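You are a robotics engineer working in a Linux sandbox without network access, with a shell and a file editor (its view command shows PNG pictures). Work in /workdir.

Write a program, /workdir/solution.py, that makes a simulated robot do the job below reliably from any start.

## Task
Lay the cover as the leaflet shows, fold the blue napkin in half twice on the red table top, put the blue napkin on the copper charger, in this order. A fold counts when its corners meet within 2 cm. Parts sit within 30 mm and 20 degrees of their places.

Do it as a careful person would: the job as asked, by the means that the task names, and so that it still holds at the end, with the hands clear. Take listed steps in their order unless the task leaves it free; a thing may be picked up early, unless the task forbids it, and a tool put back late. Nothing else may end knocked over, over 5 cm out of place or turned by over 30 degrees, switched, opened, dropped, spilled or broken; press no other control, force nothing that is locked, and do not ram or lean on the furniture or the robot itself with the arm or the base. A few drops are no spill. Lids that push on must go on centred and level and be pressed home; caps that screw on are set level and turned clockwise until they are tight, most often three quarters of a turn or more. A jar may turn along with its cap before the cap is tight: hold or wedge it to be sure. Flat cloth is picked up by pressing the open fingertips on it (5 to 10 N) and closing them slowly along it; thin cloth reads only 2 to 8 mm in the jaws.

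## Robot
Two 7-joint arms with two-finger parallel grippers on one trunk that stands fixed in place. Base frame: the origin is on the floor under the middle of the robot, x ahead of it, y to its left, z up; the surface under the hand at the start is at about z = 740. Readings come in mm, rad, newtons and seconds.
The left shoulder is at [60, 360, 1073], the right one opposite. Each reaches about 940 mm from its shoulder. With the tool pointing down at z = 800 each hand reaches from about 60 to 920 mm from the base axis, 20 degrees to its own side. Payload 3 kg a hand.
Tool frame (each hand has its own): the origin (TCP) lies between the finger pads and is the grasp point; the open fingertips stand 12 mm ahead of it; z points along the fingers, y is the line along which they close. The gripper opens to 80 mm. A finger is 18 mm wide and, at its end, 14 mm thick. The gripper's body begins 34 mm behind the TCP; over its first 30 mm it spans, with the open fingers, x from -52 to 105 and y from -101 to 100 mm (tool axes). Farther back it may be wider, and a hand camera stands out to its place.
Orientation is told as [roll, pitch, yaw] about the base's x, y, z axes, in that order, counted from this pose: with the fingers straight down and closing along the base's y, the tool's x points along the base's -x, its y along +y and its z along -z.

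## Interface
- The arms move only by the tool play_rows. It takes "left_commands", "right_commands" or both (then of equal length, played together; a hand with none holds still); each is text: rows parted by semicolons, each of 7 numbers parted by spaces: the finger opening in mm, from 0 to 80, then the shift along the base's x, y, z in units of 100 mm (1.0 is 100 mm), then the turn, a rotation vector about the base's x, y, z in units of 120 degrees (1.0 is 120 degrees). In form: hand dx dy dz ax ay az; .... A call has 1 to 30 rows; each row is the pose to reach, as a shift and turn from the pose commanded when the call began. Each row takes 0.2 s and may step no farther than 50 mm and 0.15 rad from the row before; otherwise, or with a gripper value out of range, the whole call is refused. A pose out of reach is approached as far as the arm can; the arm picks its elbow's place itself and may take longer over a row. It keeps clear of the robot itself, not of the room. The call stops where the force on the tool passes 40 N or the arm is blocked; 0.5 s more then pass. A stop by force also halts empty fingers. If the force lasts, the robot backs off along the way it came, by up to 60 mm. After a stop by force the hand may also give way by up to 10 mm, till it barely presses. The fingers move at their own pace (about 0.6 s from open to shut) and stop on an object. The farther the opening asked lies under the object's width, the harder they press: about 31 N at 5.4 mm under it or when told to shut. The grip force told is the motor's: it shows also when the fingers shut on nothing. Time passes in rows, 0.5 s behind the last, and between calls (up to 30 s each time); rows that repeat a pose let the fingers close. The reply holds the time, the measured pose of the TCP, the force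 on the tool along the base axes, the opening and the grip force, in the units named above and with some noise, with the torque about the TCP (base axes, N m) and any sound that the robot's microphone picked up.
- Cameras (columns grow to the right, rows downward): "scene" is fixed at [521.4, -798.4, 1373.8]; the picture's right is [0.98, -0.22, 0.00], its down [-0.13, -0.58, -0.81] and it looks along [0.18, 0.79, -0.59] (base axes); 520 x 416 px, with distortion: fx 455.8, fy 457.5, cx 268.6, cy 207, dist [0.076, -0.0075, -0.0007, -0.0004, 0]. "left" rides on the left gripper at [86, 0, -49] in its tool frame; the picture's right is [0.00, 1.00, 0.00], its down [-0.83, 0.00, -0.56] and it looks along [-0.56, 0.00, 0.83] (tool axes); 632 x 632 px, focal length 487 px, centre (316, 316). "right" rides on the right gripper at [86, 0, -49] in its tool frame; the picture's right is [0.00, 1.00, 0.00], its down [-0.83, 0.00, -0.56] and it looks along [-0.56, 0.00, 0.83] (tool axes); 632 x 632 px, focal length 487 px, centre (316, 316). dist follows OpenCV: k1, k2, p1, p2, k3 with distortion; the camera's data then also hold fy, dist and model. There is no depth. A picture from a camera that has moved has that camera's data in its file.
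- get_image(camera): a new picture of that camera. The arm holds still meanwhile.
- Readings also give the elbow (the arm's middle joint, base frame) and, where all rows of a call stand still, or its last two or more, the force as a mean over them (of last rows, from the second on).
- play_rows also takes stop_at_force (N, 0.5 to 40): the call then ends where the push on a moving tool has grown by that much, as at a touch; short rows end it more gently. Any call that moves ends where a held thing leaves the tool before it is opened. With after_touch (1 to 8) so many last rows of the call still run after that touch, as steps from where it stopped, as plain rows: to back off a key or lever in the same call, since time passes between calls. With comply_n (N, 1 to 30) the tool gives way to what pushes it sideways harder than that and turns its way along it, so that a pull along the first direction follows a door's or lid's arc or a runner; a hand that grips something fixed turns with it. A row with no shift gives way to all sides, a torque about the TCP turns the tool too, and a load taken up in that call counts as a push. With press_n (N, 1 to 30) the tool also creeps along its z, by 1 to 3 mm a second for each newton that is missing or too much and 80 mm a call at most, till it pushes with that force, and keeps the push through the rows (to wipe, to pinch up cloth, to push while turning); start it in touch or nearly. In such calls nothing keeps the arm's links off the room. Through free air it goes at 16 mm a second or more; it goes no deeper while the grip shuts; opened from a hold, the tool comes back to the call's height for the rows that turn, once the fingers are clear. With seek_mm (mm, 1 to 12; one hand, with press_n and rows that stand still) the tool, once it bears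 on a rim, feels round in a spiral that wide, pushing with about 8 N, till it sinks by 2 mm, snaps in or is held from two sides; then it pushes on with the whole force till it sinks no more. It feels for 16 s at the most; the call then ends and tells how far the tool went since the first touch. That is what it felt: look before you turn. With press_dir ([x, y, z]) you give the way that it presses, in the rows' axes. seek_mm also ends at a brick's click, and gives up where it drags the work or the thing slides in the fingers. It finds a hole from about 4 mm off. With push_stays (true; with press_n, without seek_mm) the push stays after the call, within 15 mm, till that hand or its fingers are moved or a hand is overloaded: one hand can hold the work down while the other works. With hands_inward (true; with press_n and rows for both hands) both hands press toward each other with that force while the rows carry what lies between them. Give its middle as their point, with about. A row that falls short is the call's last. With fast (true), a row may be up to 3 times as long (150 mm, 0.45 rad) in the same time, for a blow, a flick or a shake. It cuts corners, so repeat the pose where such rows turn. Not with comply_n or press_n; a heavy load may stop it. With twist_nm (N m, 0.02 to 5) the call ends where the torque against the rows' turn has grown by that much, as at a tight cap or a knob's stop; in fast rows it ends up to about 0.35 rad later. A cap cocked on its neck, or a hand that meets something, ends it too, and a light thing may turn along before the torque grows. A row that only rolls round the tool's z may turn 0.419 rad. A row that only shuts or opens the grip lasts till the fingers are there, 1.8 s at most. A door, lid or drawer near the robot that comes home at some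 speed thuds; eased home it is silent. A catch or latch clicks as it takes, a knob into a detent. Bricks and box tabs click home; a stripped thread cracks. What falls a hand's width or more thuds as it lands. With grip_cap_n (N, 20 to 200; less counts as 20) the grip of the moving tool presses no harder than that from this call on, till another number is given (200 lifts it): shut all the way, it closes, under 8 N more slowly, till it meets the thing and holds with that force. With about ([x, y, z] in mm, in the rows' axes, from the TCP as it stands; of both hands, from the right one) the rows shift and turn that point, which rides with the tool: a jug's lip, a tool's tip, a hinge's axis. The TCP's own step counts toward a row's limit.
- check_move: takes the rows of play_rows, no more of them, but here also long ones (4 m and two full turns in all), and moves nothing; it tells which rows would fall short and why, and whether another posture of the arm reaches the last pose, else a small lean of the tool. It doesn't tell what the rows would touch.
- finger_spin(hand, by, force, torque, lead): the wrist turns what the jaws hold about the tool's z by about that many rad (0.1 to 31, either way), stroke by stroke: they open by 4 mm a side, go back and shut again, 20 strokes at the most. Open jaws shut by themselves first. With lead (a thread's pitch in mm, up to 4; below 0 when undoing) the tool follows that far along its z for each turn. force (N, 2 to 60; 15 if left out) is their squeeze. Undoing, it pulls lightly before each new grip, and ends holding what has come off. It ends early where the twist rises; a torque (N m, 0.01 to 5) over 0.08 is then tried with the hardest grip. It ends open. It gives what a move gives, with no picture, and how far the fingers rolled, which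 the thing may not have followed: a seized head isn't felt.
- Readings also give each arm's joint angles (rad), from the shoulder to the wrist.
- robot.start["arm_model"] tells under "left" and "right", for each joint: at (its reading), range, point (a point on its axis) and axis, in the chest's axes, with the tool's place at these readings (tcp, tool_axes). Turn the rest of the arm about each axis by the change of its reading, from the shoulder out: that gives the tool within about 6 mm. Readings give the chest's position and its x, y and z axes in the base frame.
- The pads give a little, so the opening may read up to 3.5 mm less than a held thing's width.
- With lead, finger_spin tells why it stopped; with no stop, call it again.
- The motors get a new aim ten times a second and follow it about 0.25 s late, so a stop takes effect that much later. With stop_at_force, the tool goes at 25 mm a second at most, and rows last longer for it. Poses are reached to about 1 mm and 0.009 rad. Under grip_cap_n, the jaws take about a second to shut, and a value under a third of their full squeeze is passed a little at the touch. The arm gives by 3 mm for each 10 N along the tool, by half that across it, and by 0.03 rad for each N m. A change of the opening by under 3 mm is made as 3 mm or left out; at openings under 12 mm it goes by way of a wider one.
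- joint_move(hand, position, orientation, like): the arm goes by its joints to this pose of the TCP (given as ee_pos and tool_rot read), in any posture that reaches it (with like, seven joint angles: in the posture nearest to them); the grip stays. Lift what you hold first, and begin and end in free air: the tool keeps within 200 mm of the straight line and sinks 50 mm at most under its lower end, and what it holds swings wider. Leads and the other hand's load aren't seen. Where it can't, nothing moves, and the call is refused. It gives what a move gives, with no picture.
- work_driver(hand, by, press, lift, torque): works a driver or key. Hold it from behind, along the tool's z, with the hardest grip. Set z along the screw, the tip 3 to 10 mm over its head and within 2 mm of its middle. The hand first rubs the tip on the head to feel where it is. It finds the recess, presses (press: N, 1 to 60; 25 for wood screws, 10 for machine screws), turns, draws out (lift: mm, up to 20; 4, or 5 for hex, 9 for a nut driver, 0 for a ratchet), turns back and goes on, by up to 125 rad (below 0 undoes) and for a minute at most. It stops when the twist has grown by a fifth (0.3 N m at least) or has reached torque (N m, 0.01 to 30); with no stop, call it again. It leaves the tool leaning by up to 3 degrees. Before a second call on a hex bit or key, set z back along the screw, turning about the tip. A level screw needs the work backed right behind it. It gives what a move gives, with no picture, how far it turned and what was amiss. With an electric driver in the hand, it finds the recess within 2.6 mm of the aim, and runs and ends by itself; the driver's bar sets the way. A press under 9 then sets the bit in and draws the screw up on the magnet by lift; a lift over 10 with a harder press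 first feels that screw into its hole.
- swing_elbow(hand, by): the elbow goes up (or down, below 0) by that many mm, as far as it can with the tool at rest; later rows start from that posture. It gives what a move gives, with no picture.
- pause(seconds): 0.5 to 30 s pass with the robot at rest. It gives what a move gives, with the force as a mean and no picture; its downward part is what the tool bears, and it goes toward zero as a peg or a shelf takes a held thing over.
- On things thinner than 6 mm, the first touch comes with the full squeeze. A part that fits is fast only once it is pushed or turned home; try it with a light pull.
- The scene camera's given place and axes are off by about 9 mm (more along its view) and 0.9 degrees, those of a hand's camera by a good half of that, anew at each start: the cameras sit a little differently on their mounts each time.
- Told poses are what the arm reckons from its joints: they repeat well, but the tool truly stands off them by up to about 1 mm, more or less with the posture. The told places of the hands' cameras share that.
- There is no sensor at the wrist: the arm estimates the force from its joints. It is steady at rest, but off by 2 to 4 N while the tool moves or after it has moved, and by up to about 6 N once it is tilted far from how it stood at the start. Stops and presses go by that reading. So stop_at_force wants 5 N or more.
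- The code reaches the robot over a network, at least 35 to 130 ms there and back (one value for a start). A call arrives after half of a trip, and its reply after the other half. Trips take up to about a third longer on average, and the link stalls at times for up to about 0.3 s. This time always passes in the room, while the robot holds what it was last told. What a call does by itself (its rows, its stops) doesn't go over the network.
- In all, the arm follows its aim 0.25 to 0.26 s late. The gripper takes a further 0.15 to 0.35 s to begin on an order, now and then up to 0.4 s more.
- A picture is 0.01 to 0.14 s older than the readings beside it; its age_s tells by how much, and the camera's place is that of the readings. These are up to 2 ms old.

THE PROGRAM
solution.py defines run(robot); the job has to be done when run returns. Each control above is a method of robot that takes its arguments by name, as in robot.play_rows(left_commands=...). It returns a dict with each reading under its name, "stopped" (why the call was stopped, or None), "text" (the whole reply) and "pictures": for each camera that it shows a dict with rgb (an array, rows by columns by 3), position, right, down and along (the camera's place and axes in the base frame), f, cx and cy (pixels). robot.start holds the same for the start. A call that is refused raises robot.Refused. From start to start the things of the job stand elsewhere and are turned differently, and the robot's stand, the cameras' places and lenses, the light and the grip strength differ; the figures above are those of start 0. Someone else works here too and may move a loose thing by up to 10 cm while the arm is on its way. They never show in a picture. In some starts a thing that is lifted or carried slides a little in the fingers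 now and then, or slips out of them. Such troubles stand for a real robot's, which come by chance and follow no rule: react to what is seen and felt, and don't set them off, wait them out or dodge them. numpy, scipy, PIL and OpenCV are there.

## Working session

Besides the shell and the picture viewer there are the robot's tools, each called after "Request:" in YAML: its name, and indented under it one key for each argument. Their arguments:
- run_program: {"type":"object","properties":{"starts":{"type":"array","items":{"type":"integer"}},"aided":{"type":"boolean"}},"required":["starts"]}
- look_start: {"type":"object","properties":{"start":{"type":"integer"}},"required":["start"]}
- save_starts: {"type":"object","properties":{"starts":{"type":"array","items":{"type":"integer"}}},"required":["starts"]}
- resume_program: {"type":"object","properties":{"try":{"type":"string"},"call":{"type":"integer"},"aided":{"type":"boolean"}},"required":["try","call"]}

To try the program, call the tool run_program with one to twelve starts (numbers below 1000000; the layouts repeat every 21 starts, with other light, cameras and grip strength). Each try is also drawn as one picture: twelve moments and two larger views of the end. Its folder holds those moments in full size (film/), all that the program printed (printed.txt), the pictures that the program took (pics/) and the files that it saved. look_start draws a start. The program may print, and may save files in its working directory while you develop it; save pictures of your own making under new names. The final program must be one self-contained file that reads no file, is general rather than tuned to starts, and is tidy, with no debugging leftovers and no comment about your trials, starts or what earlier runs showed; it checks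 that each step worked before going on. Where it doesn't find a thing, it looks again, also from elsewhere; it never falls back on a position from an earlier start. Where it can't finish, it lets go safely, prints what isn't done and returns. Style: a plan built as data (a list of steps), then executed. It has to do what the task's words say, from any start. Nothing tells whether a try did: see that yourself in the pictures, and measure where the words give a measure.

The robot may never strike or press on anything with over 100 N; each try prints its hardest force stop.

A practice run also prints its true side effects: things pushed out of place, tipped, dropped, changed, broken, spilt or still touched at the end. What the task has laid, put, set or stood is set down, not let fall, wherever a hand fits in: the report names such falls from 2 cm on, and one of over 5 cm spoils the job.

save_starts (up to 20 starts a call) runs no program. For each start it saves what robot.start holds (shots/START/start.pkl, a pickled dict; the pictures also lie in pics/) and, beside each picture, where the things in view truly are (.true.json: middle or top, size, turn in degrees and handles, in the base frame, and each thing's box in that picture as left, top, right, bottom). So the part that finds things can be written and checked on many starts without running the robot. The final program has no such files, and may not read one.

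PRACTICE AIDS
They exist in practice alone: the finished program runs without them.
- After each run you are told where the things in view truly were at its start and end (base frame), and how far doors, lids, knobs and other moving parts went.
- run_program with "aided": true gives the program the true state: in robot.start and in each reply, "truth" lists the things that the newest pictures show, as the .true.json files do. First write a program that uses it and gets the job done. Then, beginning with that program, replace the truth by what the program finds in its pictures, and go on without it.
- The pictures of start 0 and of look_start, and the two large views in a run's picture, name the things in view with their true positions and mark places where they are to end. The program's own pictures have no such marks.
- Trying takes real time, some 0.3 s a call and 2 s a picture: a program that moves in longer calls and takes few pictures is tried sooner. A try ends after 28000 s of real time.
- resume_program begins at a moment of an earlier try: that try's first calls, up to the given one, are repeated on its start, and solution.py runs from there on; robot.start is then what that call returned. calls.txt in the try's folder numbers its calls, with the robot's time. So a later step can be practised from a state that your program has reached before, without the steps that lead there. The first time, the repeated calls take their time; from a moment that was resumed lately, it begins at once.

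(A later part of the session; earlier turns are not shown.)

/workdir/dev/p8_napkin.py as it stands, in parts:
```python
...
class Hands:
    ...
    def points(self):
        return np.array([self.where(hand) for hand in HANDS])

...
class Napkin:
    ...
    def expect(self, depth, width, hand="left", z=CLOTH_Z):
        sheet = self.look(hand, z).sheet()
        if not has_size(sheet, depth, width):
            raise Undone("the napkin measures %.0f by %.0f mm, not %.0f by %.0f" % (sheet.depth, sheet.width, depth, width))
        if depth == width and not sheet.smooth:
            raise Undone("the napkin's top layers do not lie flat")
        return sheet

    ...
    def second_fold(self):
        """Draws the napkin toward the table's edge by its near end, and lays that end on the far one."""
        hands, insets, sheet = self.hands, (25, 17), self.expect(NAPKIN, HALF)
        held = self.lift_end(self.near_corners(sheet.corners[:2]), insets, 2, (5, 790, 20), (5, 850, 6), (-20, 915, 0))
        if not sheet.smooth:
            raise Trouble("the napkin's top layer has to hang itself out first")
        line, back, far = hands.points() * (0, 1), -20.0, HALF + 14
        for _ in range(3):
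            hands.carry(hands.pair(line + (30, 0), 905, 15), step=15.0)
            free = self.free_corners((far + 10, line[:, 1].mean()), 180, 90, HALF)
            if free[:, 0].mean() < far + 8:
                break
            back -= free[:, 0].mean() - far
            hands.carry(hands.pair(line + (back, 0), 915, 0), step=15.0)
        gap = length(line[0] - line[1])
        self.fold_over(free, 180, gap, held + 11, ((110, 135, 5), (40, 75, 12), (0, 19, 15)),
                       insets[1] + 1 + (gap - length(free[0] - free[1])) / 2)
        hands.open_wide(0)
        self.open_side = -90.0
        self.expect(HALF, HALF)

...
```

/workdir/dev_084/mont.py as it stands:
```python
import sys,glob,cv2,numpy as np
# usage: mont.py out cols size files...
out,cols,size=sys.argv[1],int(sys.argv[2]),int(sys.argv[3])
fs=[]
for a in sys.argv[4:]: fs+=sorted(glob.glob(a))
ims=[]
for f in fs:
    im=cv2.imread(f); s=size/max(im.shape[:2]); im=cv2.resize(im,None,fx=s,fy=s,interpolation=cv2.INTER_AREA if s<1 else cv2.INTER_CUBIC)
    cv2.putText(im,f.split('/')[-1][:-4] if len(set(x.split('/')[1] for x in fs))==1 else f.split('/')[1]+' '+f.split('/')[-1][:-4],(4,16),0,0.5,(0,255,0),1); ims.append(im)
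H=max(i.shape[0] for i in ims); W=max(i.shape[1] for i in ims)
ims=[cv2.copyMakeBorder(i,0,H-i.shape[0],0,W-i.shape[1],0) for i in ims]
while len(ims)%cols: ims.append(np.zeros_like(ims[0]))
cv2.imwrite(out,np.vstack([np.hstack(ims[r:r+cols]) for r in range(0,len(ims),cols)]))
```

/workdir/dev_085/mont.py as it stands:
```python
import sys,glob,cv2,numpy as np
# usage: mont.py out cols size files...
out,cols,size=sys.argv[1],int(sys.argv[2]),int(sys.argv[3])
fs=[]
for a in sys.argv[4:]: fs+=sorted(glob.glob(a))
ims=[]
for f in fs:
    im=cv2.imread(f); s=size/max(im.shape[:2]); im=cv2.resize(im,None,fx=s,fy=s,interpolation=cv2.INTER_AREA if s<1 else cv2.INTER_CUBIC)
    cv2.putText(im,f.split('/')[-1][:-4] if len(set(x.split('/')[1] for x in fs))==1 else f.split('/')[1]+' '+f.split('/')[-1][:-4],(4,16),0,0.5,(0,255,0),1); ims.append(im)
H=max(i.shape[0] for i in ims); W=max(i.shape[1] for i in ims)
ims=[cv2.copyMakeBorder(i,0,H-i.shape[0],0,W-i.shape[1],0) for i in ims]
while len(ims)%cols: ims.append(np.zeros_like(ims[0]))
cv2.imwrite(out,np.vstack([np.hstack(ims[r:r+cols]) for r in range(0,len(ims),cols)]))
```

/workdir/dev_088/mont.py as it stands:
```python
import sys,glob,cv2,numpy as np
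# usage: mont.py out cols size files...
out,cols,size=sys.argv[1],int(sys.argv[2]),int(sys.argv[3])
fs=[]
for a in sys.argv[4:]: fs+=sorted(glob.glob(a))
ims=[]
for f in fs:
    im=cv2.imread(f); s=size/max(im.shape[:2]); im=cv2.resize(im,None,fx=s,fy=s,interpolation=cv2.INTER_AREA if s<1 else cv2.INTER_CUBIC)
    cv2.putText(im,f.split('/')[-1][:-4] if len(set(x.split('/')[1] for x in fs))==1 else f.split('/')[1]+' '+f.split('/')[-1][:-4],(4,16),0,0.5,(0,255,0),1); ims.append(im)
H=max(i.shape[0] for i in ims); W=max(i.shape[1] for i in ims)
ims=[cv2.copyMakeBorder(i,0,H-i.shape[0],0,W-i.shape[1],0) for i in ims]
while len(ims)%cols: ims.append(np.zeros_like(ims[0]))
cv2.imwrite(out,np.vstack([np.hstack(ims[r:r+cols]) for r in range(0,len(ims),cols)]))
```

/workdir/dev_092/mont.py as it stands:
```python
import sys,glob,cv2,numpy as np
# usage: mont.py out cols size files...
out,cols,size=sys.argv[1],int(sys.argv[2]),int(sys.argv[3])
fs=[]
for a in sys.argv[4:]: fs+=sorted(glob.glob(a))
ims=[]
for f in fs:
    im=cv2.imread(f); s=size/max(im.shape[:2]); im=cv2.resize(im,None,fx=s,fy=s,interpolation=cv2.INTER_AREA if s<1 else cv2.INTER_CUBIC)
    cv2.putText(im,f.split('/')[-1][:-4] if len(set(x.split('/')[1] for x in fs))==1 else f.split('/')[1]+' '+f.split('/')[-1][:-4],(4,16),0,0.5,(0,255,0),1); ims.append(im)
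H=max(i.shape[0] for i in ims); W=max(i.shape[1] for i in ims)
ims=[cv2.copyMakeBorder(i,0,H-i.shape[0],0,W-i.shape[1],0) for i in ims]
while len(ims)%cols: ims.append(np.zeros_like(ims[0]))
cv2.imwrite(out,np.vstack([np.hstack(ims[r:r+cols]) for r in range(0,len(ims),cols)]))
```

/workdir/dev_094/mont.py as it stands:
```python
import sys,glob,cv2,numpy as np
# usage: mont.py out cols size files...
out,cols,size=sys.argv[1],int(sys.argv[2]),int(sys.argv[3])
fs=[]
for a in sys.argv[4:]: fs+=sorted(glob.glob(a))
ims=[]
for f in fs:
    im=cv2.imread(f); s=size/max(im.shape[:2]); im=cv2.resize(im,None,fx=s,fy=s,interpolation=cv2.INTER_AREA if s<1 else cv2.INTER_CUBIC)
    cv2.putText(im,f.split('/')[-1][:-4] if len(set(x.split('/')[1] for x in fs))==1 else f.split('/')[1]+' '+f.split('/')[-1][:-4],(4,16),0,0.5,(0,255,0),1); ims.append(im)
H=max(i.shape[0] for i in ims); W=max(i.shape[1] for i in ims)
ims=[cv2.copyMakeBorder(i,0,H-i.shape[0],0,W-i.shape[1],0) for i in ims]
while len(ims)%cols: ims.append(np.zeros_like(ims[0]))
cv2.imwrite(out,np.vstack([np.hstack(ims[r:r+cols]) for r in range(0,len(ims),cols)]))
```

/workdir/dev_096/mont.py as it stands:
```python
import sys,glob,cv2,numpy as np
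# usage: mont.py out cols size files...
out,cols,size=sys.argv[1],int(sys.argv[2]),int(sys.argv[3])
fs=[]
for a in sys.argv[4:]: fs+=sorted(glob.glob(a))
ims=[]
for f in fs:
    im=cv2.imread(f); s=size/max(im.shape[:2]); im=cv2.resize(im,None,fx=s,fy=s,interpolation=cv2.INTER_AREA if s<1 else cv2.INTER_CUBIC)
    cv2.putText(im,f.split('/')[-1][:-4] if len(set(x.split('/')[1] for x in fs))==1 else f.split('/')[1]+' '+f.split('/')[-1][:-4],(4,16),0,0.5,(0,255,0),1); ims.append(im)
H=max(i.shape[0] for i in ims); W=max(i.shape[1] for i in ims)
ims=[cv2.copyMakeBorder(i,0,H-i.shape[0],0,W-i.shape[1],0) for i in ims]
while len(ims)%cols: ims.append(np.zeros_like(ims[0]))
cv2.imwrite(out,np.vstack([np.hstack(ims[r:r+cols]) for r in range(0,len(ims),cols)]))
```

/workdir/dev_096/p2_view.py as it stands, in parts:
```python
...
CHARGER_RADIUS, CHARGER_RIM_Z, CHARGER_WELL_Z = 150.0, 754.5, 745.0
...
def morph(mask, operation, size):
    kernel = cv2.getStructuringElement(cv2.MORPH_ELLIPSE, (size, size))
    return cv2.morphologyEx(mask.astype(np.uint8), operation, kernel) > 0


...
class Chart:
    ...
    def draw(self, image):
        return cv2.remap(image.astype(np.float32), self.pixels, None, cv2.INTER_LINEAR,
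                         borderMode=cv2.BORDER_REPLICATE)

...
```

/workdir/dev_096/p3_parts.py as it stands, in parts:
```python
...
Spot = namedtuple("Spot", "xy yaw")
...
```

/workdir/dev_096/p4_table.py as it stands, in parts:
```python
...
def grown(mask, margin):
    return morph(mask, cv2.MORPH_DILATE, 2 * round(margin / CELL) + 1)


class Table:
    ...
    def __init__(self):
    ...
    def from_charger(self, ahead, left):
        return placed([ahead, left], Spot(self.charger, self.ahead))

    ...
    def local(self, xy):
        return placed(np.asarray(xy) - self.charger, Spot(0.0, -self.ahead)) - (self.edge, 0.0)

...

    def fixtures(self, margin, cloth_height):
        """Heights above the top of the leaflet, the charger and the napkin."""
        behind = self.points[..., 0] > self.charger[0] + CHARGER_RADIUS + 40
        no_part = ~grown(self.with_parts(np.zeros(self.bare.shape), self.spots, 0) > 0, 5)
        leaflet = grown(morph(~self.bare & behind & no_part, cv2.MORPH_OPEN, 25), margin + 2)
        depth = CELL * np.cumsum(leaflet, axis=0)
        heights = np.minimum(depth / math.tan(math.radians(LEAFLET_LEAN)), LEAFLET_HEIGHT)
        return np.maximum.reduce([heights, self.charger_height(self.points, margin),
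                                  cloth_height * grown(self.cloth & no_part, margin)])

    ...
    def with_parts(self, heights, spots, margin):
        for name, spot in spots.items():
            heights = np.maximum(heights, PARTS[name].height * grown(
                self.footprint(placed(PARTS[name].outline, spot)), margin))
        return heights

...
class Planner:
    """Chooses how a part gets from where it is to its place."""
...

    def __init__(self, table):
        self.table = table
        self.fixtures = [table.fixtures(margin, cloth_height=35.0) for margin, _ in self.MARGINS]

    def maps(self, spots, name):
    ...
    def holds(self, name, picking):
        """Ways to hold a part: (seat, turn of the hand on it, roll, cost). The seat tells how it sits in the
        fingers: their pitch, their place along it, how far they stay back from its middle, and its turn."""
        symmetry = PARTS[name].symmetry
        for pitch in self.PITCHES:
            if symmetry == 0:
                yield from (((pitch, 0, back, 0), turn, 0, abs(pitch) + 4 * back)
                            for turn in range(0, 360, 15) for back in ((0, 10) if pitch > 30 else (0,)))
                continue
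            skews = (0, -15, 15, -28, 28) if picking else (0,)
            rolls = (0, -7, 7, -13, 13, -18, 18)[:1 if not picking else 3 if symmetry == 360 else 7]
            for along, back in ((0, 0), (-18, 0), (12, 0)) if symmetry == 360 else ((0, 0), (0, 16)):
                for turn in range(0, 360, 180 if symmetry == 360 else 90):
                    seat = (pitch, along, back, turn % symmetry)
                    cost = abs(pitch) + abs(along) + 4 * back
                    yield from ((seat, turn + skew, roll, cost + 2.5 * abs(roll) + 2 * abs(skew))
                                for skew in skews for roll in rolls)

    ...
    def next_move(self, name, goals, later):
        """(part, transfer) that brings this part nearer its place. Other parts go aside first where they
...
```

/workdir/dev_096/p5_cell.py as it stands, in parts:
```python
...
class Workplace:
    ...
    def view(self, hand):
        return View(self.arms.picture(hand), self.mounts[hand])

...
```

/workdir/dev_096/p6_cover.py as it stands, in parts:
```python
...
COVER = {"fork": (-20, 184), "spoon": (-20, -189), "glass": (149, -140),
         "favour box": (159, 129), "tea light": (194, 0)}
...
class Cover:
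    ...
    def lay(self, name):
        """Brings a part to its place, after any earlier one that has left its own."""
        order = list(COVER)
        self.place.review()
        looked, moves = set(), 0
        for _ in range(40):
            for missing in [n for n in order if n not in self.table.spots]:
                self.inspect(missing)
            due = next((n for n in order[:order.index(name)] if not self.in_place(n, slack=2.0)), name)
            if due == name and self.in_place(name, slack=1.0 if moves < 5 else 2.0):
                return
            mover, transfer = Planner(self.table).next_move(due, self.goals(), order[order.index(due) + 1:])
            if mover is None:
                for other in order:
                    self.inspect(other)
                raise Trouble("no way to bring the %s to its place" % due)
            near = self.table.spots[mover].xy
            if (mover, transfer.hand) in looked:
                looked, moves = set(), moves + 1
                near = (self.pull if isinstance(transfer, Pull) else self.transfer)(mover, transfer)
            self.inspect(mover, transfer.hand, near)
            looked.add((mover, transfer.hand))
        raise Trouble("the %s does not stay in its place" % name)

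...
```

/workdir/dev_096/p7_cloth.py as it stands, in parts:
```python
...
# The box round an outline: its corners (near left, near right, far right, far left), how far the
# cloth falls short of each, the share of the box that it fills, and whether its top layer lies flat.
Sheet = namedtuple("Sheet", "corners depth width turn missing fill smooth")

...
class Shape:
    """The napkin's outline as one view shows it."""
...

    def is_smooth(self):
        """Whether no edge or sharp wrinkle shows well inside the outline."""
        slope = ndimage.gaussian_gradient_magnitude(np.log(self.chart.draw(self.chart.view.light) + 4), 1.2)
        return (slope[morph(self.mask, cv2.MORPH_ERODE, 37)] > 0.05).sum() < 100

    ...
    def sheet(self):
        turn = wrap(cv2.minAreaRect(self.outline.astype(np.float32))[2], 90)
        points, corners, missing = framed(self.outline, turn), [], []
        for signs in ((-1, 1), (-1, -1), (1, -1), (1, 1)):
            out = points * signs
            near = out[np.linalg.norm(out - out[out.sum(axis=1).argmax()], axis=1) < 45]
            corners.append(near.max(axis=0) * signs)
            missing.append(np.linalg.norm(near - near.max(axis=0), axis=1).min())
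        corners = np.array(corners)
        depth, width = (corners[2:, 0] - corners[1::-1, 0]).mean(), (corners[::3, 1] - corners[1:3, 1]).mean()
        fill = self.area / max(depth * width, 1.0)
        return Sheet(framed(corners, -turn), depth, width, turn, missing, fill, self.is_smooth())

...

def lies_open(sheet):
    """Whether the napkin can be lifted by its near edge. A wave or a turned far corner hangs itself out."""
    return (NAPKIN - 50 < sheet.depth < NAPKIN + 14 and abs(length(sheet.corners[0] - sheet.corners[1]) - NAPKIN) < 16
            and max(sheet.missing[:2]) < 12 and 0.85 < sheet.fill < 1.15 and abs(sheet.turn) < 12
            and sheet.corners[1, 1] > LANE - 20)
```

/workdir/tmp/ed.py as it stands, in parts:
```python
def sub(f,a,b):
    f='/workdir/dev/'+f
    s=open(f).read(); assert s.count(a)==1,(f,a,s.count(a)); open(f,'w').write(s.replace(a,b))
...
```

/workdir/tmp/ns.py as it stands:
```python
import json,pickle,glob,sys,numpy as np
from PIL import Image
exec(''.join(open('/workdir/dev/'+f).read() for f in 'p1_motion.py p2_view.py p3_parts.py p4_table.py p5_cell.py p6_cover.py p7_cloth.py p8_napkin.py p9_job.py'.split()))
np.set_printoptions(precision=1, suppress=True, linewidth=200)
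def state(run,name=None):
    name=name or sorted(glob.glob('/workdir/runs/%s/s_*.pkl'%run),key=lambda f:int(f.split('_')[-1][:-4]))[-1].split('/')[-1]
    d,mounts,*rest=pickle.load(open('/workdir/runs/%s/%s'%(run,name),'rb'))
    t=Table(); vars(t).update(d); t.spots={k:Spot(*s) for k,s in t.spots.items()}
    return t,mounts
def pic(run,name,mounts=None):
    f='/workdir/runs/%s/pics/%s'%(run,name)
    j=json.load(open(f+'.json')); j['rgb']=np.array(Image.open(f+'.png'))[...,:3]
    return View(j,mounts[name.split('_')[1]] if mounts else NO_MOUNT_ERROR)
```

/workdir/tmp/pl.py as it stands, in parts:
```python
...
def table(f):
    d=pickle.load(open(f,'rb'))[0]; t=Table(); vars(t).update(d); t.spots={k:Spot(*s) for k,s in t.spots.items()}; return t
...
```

View /workdir/tmp/a.png

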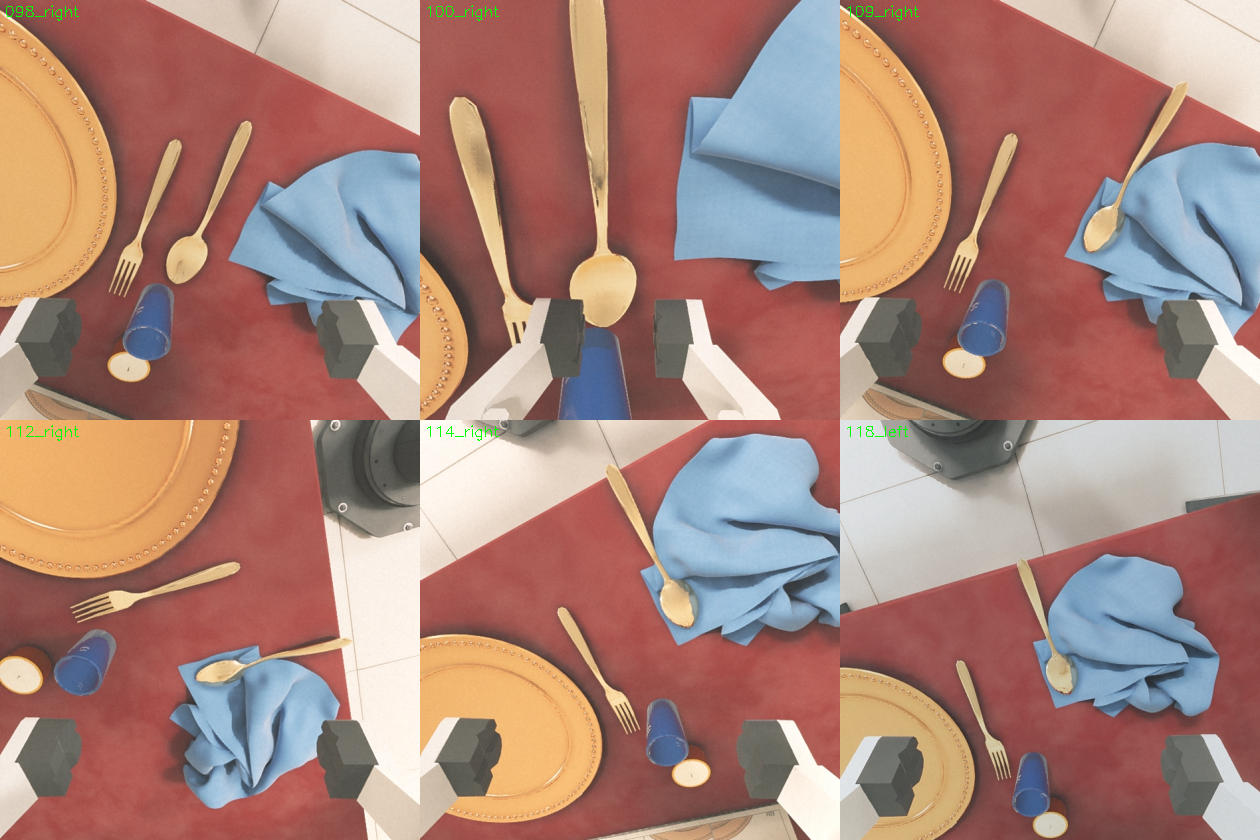

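```bash
cd /workdir; ls runs/096_start9023/pics/*.png | awk -F/ '{print $NF}' | awk -F_ '$1>=240 && $1<=300' | tr '\n' ' '; python3 dev/mont.py tmp/a.png 4 320 $(ls runs/096_start9023/pics/*.png | awk -F/ '{split($NF,a,"_"); if (a[1]>=240 && a[1]<=298) print}' | tail -16)
```

```text
242_right.png 245_left.png 255_left.png 256_right.png 273_left.png 274_right.png 283_left.png 285_left.png 290_left.png 291_right.png 
```

View /workdir/tmp/a.png

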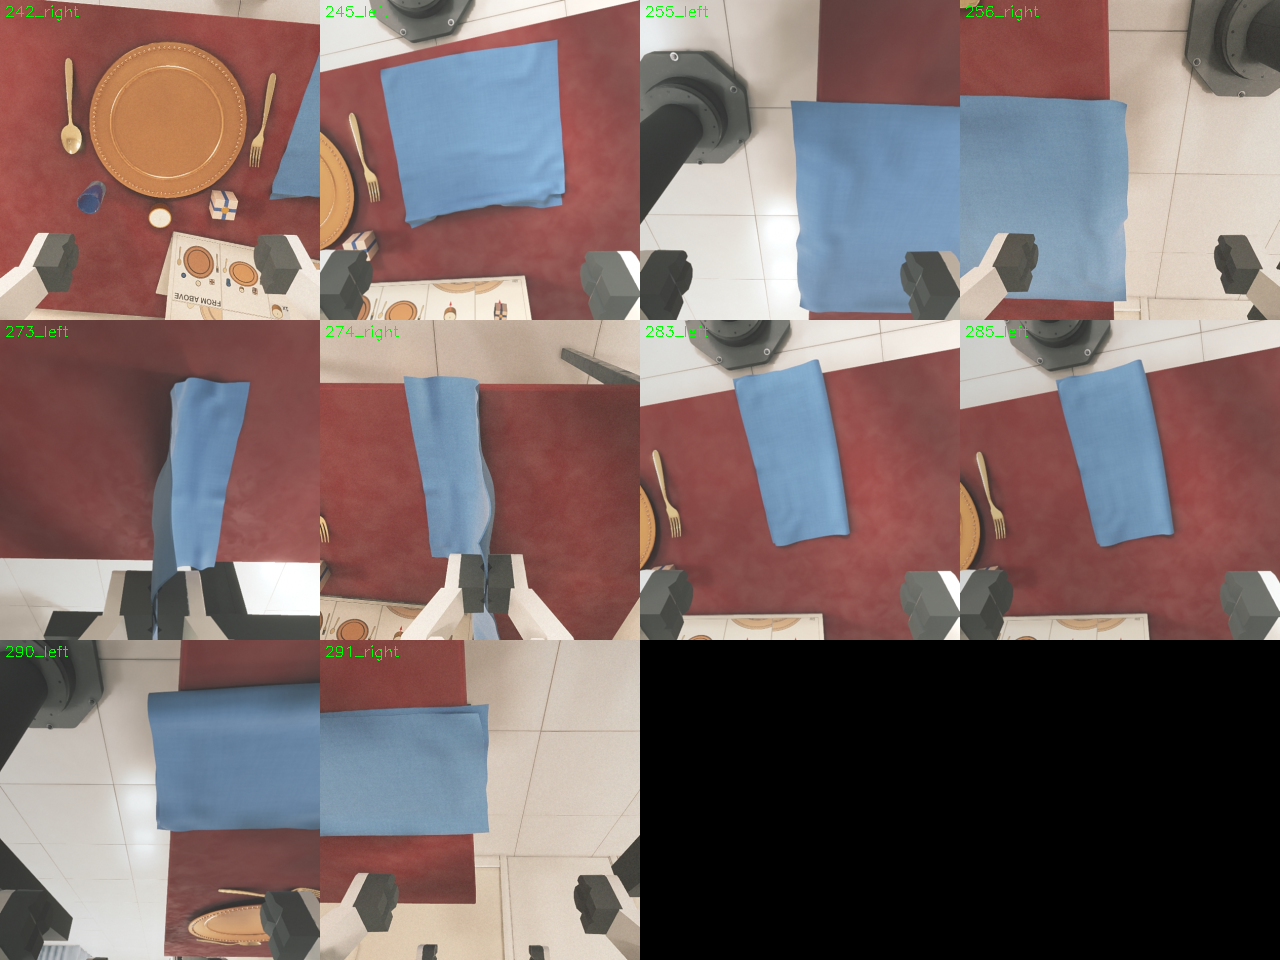

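```bash
cd /workdir; python3 dev/mont.py tmp/a.png 4 320 $(ls runs/096_start9023/pics/*.png | awk -F/ '{split($NF,a,"_"); if (a[1]>=296 && a[1]<=345) print}' | head -16)
```

```text
(no output)
```

View /workdir/tmp/a.png

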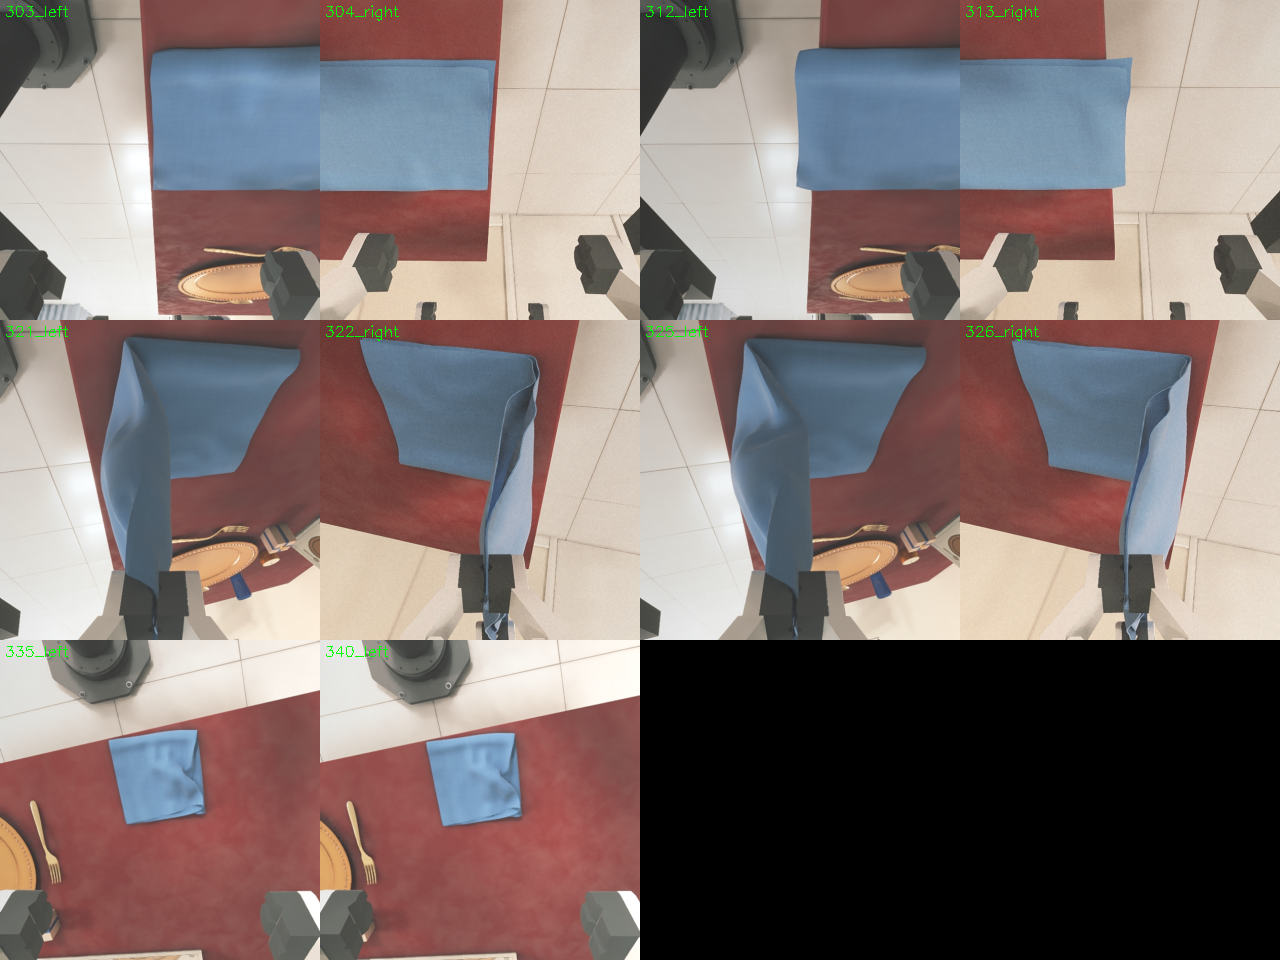

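```bash
cd /workdir; grep -l "top layers do not lie flat" runs/*/log.txt; cat > tmp/t17.py <<'E'
exec(open('/workdir/tmp/ns.py').read())
t,m=state('096_start9023')
v=pic('096_start9023','335_left',m)
s=Shape(v,t)
slope = ndimage.gaussian_gradient_magnitude(np.log(s.chart.draw(s.chart.view.light) + 4), 1.2)
rough=(slope>0.05)&morph(s.mask, cv2.MORPH_ERODE, 37)
pts=t.local(s.chart.points[rough]); sh=s.sheet()
print(len(pts), sh.corners, [int((np.linalg.norm(pts-c,axis=1)<90).sum()) for c in sh.corners])
L=s.chart.draw(s.chart.view.light); im=np.dstack([L,L,L]).clip(0,255).astype(np.uint8); im[rough]=(255,0,0)
ys,xs=np.nonzero(s.mask); im=im[ys.min()-15:ys.max()+15,xs.min()-15:xs.max()+15]
a=Image.fromarray(im).resize((600,600))
b=Image.open('/workdir/runs/096_start9023/pics/335_left.png').crop((190,160,430,400)).resize((600,600),3)
o=Image.new('RGB',(1200,600)); o.paste(a,(0,0)); o.paste(b,(600,0)); o.save('/workdir/tmp/h.png')
E
python3 tmp/t17.py; cat runs/096_start9023/printed.txt | tail -5
```

```text
runs/084_start4003/log.txt
runs/096_start9023/log.txt
118 [[ 19.5 530.9]
 [  6.6 363.9]
 [175.3 355.9]
 [186.  517.5]] [67, 0, 0, 57]
UNDONE ["9@605 the napkin's top layers do not lie flat", '6@841 the napkin does not unfold', '6@1068 the napkin does not lie open']
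```

View /workdir/tmp/h.png

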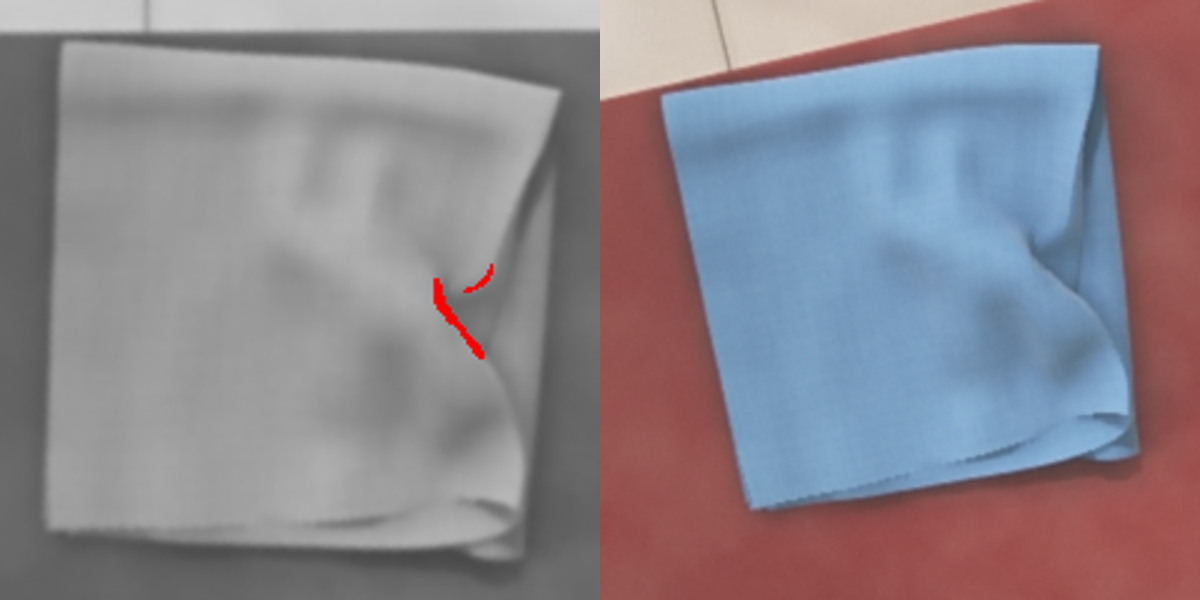

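```bash
cd /workdir; grep -B6 -A2 "top layers do not lie flat" runs/084_start4003/log.txt; cat > tmp/e.py <<'E'
exec(open('tmp/ed.py').read())
sub('p7_cloth.py','''cloth falls short of each, the share of the box that it fills, and whether its top layer lies flat.
Sheet = namedtuple("Sheet", "corners depth width turn missing fill smooth")''','''cloth falls short of each, the share of the box that it fills, and where its top layer does not lie flat.
Sheet = namedtuple("Sheet", "corners depth width turn missing fill creases")''')
sub('p7_cloth.py','''    def is_smooth(self):
        """Whether no edge or sharp wrinkle shows well inside the outline."""''','''    def creases(self):
        """Points well inside the outline where an edge or a sharp wrinkle shows."""''')
sub('p7_cloth.py','''        return (slope[morph(self.mask, cv2.MORPH_ERODE, 37)] > 0.05).sum() < 100''','''        return self.table.local(self.chart.points[morph(self.mask, cv2.MORPH_ERODE, 37) & (slope > 0.05)])''')
sub('p7_cloth.py','fill, self.is_smooth())','fill, self.creases())')
sub('p7_cloth.py','''def lies_open(sheet):''','''def corners_meet(sheet):
    """Whether the top layers of the folded napkin reach out into its corners, with at most a kink between these."""
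    reach = np.linalg.norm(sheet.creases[:, None] - sheet.corners, axis=2).min(axis=1)
    return (reach < 70).sum() < 80 and len(reach) < 300


def lies_open(sheet):''')
sub('p8_napkin.py','''        if depth == width and not sheet.smooth:''','''        if depth == width and not corners_meet(sheet):''')
sub('p8_napkin.py','''        if not sheet.smooth:''','''        if len(sheet.creases) >= 100:''')
E
python3 tmp/e.py; grep -n "smooth" dev/{p1_motion,p2_view,p3_parts,p4_table,p5_cell,p6_cover,p7_cloth,p8_napkin,p9_job,spy,full,e24}.py; cat dev/p3_parts.py | head -80
```

```text
   widths [4.5, 3.4]
   can True [[141, 343, 1389], [240, -266, 1328]]
  open [[152, 65], [142, -49]] [3.1, 3.1] [[24, -17, -95], [-24, -17, 85]]
    T 675 held [[131, -65, 40], [132, -63, 38], [131, -61, 44], [132, -66, 39]] open 0.22 top 45 sides [1, 3, 6, 7] max 7
  look 692 [[123, 104], [109, -67], [270, -78], [284, 94]] size 161 171 turn -4 miss [5, 6, 6, 3] fill 0.98
    T 692  [[112, -66, 7], [108, -63, 7], [110, -60, 17], [113, -67, 11]] open 0.26 top 29 sides [4, 5, 10, 9] max 11
put the napkin on the charger: the napkin's top layers do not lie flat
dev/p3_parts.py:107:    smooth = {c: cv2.GaussianBlur(layer, (0, 0), 1.4) for c, layer in layers.items()}
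dev/p3_parts.py:115:        score = sum(cv2.filter2D(smooth[c][::2, ::2], -1, kernels[c], borderType=cv2.BORDER_CONSTANT) for c in layers)
dev/p3_parts.py:124:    x = optimize.minimize(lambda x: -share(x, smooth), best[1], method="Nelder-Mead",
dev/p8_napkin.py:222:        """Draws the hanging napkin up over the table's edge, which smooths it, till it lies on the top."""

# ---------------------------------------------------------------- the parts of the cover

Spot = namedtuple("Spot", "xy yaw")
Part = namedtuple("Part", "height width grip_z symmetry outline")
# A mark is a colour that a part shows (weight above 0) or lacks (below 0) at points of its own frame.
Mark = namedtuple("Mark", "colour points weight")
Pattern = namedtuple("Pattern", "z marks least")

HANDLE = [(-90, 3), (-83, 6.5), (-68, 7), (-40, 5.5), (0, 3.5), (14, 3.2)]
FORK_PROFILE = np.array(HANDLE + [(23, 5), (35, 10.5), (48, 11), (90, 10)])
SPOON_PROFILE = np.array(HANDLE + [(31, 3.5), (36, 11), (46, 17), (60, 19.5), (74, 17), (84, 11), (89, 3)])
# The round parts' foot and top, and the tea light's wax: radius and height.
ROUND = {"glass": ((17.0, 0.0), (22.0, 68.0)), "tea light": ((24.0, 0.0), (24.0, 30.0))}
WAX = (22.0, 29.5)


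def both_sides(profile):
    return np.vstack([profile, profile[::-1] * [1, -1]])


def square(half):
    return half * np.array([[1.0, 1], [-1, 1], [-1, -1], [1, -1]])


PARTS = {
    "fork": Part(14, 7, 753.5, 360, both_sides(FORK_PROFILE)),
    "spoon": Part(15, 9, 753.5, 360, both_sides(SPOON_PROFILE)),
    "glass": Part(68, 42, 786.0, 0, circle((0, 0), 23, 16)),
    "favour box": Part(42, 45, 764.0, 90, square(23)),
    "tea light": Part(30, 48, 758.0, 0, circle((0, 0), 24, 16)),
}


def cutlery_pattern(profile, bowl):
    """Gold just inside the outline, and neither gold nor the leaflet outside it.
    Where a bowl has its flanks, only a spoon is gold."""
    stations = np.arange(-87, 88, 3.0)
    half = np.interp(stations, *profile.T)
    inner = both_sides(np.column_stack([stations, np.maximum(half - 3.0, 0.0)]))
    outer = np.vstack([np.column_stack([stations, half + 5.0]), list(itertools.product((-94, 94), (0.5, 2, 3, 4, 6)))])
    flanks = both_sides(np.array(list(itertools.product(range(52, 70, 2), (12.5, 15.5) if bowl else (15.5, 18)))))
    marks = [Mark("gold", inner, 0.62), Mark("gold", flanks, 0.38)] if bowl else \
            [Mark("gold", inner, 1.0), Mark("gold", np.vstack([flanks, -flanks]), -0.8)]
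    beside = both_sides(np.column_stack([stations, half + 10.0]))
    return Pattern(TABLE_Z + 7, [*marks, Mark("gold", both_sides(outer), -0.8), Mark("paper", beside, -0.6)], 0.76)


def patterns():
    grid = np.moveaxis(np.mgrid[-30:31:2, -30:31:2], 0, 2).reshape(-1, 2).astype(float)
    radius, lid, arms = np.hypot(*grid.T), np.abs(grid).max(axis=1) <= 20, np.abs(grid).min(axis=1)
    return {
        "fork": cutlery_pattern(FORK_PROFILE, bowl=False),
        "spoon": cutlery_pattern(SPOON_PROFILE, bowl=True),
        "glass": Pattern(804.0, [Mark("cobalt", grid[radius <= 17], 1.0)], 0.82),
        "favour box": Pattern(780.0, [Mark("bluish", grid[lid & (arms <= 2) & (radius > 9)], 0.6),
                                      Mark("pale", grid[lid & (arms >= 6)], 0.4)], 0.78),
        "tea light": Pattern(769.5, [Mark("white", grid[radius <= 20], 1.0),
                                     Mark("white", grid[(radius >= 25.5) & (radius <= 29)], -1.0)], 0.78),
    }


PATTERNS = patterns()
LOOKALIKES = {"fork": "spoon", "spoon": "fork"}


def colour(view, name):
    """How surely each pixel shows that colour, from 0 to 1."""
    def above(values, level, softness=0.04):
        return np.clip(0.5 + (values - level) / (2 * softness), 0, 1)

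    def surroundings(values):
        reach = min(round(45 * view.f / (view.at[2] - TABLE_Z)), 100)
        return cv2.medianBlur(np.clip(160 + 200 * values, 0, 255).astype(np.uint8), 2 * reach + 1) / 200 - 0.8

    def gold():
        round_green, round_blue = surroundings(green), surroundings(blue)
        on_copper = above(blue - round_blue, 0.06) * above(green - round_green, 0.02, 0.02)
        on_table = np.maximum(above(green, -0.24) * above(-blue, 0.0, 0.02) * bright, above(-blue, 0.21))
        return np.where(round_blue < -0.17, on_copper, on_table)
```

```bash
cd /workdir; cat > tmp/e.py <<'E'
exec(open('tmp/ed.py').read())
sub('p4_table.py','''    def fixtures(self, margin, cloth_height):
        """Heights above the top of the leaflet, the charger and the napkin."""
        behind = self.points[..., 0] > self.charger[0] + CHARGER_RADIUS + 40
        no_part = ~grown(self.with_parts(np.zeros(self.bare.shape), self.spots, 0) > 0, 5)
        leaflet = grown(morph(~self.bare & behind & no_part, cv2.MORPH_OPEN, 25), margin + 2)''','''    def fixtures(self, margin, cloth_height, brush=0.0):
        """Heights above the top of the leaflet, the charger and the napkin. Near a part, that much cloth is ignored."""
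        behind = self.points[..., 0] > self.charger[0] + CHARGER_RADIUS + 40
        parts = self.with_parts(np.zeros(self.bare.shape), self.spots, 0) > 0
        leaflet = grown(morph(~self.bare & behind & ~grown(parts, 5), cv2.MORPH_OPEN, 25), margin + 2)''')
sub('p4_table.py','''cloth_height * grown(self.cloth & no_part, margin)])''','''cloth_height * grown(self.cloth & ~grown(parts, 5 + brush), margin)])''')
sub('p4_table.py','''    def __init__(self, table):
        self.table = table
        self.fixtures = [table.fixtures(margin, cloth_height=35.0) for margin, _ in self.MARGINS]
''','''    def __init__(self, table, brush=0.0):
        """With a brush, the fingers may go so many mm into the napkin, and cutlery may be held far down its handle."""
        self.table, self.alongs = table, (0, -18, 12, -40, -58) if brush else (0, -18, 12)
        self.fixtures = [table.fixtures(margin, 35.0, brush) for margin, _ in self.MARGINS]
''')
sub('p4_table.py','''((0, 0), (-18, 0), (12, 0)) if symmetry == 360''','''itertools.product(self.alongs, [0]) if symmetry == 360''')
sub('p6_cover.py','''            mover, transfer = Planner(self.table).next_move(due, self.goals(), order[order.index(due) + 1:])
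            if mover is None:
''','''            for brush in (0.0, 2.5, 20.0, 45.0):
                mover, transfer = Planner(self.table, brush).next_move(due, self.goals(), order[order.index(due) + 1:])
                if mover:
                    break
            else:
''')
E
python3 tmp/e.py; cat > tmp/t16.py <<'E'
exec(open('/workdir/tmp/ns.py').read())
import time
t,m=state('096_start9019','s_120.pkl')
goals={name: Spot(t.from_charger(*at), t.ahead) for name, at in COVER.items()}
for b in (0,2.5,20,45):
    t0=time.time(); r=Planner(t,b).next_move('spoon',goals,['glass','favour box','tea light']); print(b,r,time.time()-t0)
t,m=state('096_start9017',sorted(glob.glob('/workdir/runs/096_start9017/s_*.pkl'),key=lambda f:int(f.split('_')[-1][:-4]))[2].split('/')[-1])
print(t.spots)
t,m=state('084_start4003')
f=sorted(glob.glob('/workdir/runs/084_start4003/pics/*_right.png'))[-1].split('/')[-1][:-4]
sh=Shape(pic('084_start4003',f,m),t,CHARGER_WELL_Z+6).sheet(); print(f,len(sh.creases),corners_meet(sh),np.linalg.norm(sh.creases[:,None]-sh.corners,axis=2).min(axis=1))
t,m=state('096_start9023')
sh=Shape(pic('096_start9023','335_left',m),t).sheet(); print(len(sh.creases),corners_meet(sh),np.linalg.norm(sh.creases[:,None]-sh.corners,axis=2).min(axis=1))
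sh=Shape(pic('096_start9023','283_left',m),t).sheet(); print(len(sh.creases),corners_meet(sh))
E
python3 tmp/t16.py; sed -n 60,100p runs/096_start9017/calls.txt | tr '\n' ';'; ls runs/096_start9017/*.pkl
```

```text
0 (None, None) 3.3510091304779053
2.5 ('spoon', Transfer(cost=np.float64(169.1641377559032), hand='right', pick=Grasp(cost=np.float64(69.96050427777584), pose=array([472.2, 118.2, 753.5,   0. ,   0. ,   3.2]), opening=23.0), place=Grasp(cost=np.float64(59.203633478127344), pose=array([ 572.2, -358.6,  753.5,    0. ,    0. ,    0.1]), opening=23.0), goal=Spot(xy=array([ 630.2, -358.6]), yaw=0.0907344573032905))) 3.671119213104248
20 ('spoon', Transfer(cost=np.float64(102.45044797679179), hand='right', pick=Grasp(cost=np.float64(61.247184072594834), pose=array([530.1, 121.4, 756.2,   7. ,   0. ,   3.2]), opening=23.0), place=Grasp(cost=np.float64(1.203263904196952), pose=array([ 630.2, -358.6,  753.5,    0. ,    0. ,    0.1]), opening=23.0), goal=Spot(xy=array([ 630.2, -358.6]), yaw=0.0907344573032905))) 0.9059860706329346
45 ('spoon', Transfer(cost=np.float64(44.950447976791786), hand='right', pick=Grasp(cost=np.float64(3.7471840725948344), pose=array([530.1, 121.4, 753.5,   0. ,   0. ,   3.2]), opening=35.0), place=Grasp(cost=np.float64(1.203263904196952), pose=array([ 630.2, -358.6,  753.5,    0. ,    0. ,    0.1]), opening=23.0), goal=Spot(xy=array([ 630.2, -358.6]), yaw=0.0907344573032905))) 0.6602590084075928
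{'fork': Spot(xy=array([824.3, 328. ]), yaw=np.float64(-88.83712425192232)), 'spoon': Spot(xy=array([747.3, 266. ]), yaw=np.float64(-104.0976817449133)), 'tea light': Spot(xy=array([782. , 110.1]), yaw=0.0), 'glass': Spot(xy=array([ 609.2, -559.3]), yaw=0.0), 'favour box': Spot(xy=array([ 735.4, -425.4]), yaw=np.float64(28.49625615656869))}
417_right 13 True [46.  45.1 44.2 43.3 37.4 36.6 35.8 35.  34.2 33.4 32.7 31.9 31.2]
118 True [68.7 69.7 70.9 70.6 71.9 71.5 73.1 72.8 81.4 80.9 74.4 74.1 73.8 82.3 81.8 75.7 75.4 75.  83.1 82.6 82.1 77.  76.7 76.3 84.  83.5 83.  79.1 78.7 78.3 77.9 84.9 84.4 83.9 80.4 80.  79.6 85.7 85.2
 84.8 86.6 86.1 85.7 85.2 87.5 87.  86.5 86.1 88.4 87.9 87.4 87.  88.8 88.3 87.9 87.4 89.7 89.2 88.8 88.3 87.9 90.  89.7 89.2 88.8 88.7 88.5 88.2 87.9 87.5 87.2 86.9 86.7 86.5 86.3 86.  85.7 85.3
 85.  84.7 84.5 83.8 83.5 83.3 82.6 82.3 82.1 81.3 81.1 80.4 80.1 79.9 79.2 78.9 78.7 77.9 77.7 77.5 77.  76.7 76.5 76.3 75.8 75.5 75.3 75.1 74.6 74.4 74.2 73.6 73.4 73.2 73.  72.4 72.2 72.  71.2
 71. ]
0 True
60 104.2 s get_image;61 106.7 s play_rows;62 106.7 s get_image;63 111.5 s play_rows;64 113.8 s play_rows;65 113.8 s get_image;66 116.6 s play_rows;67 116.6 s get_image;68 120.6 s play_rows;69 124.3 s play_rows;70 124.4 s get_image;71 129.3 s play_rows;72 131.7 s play_rows;73 131.8 s get_image;74 136.2 s play_rows;75 139.6 s play_rows;76 139.6 s get_image;77 145.7 s play_rows;78 145.8 s get_image;79 148.9 s play_rows;80 150.1 s play_rows;81 151.0 s play_rows;82 155.7 s play_rows;83 157.4 s play_rows;84 158.6 s play_rows;85 159.7 s play_rows;86 162.3 s play_rows;87 162.3 s get_image;88 166.3 s play_rows;89 169.4 s play_rows;90 169.5 s get_image;91 176.1 s play_rows;92 178.6 s play_rows;93 178.7 s get_image;94 186.2 s play_rows;95 186.2 s get_image;96 189.4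 s play_rows;97 190.7 s play_rows;98 191.5 s play_rows;99 195.6 s play_rows;100 198.5 s play_rows;runs/096_start9017/s_0.pkl
runs/096_start9017/s_118.pkl
runs/096_start9017/s_134.pkl
runs/096_start9017/s_150.pkl
runs/096_start9017/s_181.pkl
runs/096_start9017/s_233.pkl
runs/096_start9017/s_237.pkl
runs/096_start9017/s_276.pkl
runs/096_start9017/s_308.pkl
runs/096_start9017/s_332.pkl
runs/096_start9017/s_365.pkl
runs/096_start9017/s_367.pkl
runs/096_start9017/s_39.pkl
runs/096_start9017/s_70.pkl
runs/096_start9017/s_87.pkl
```

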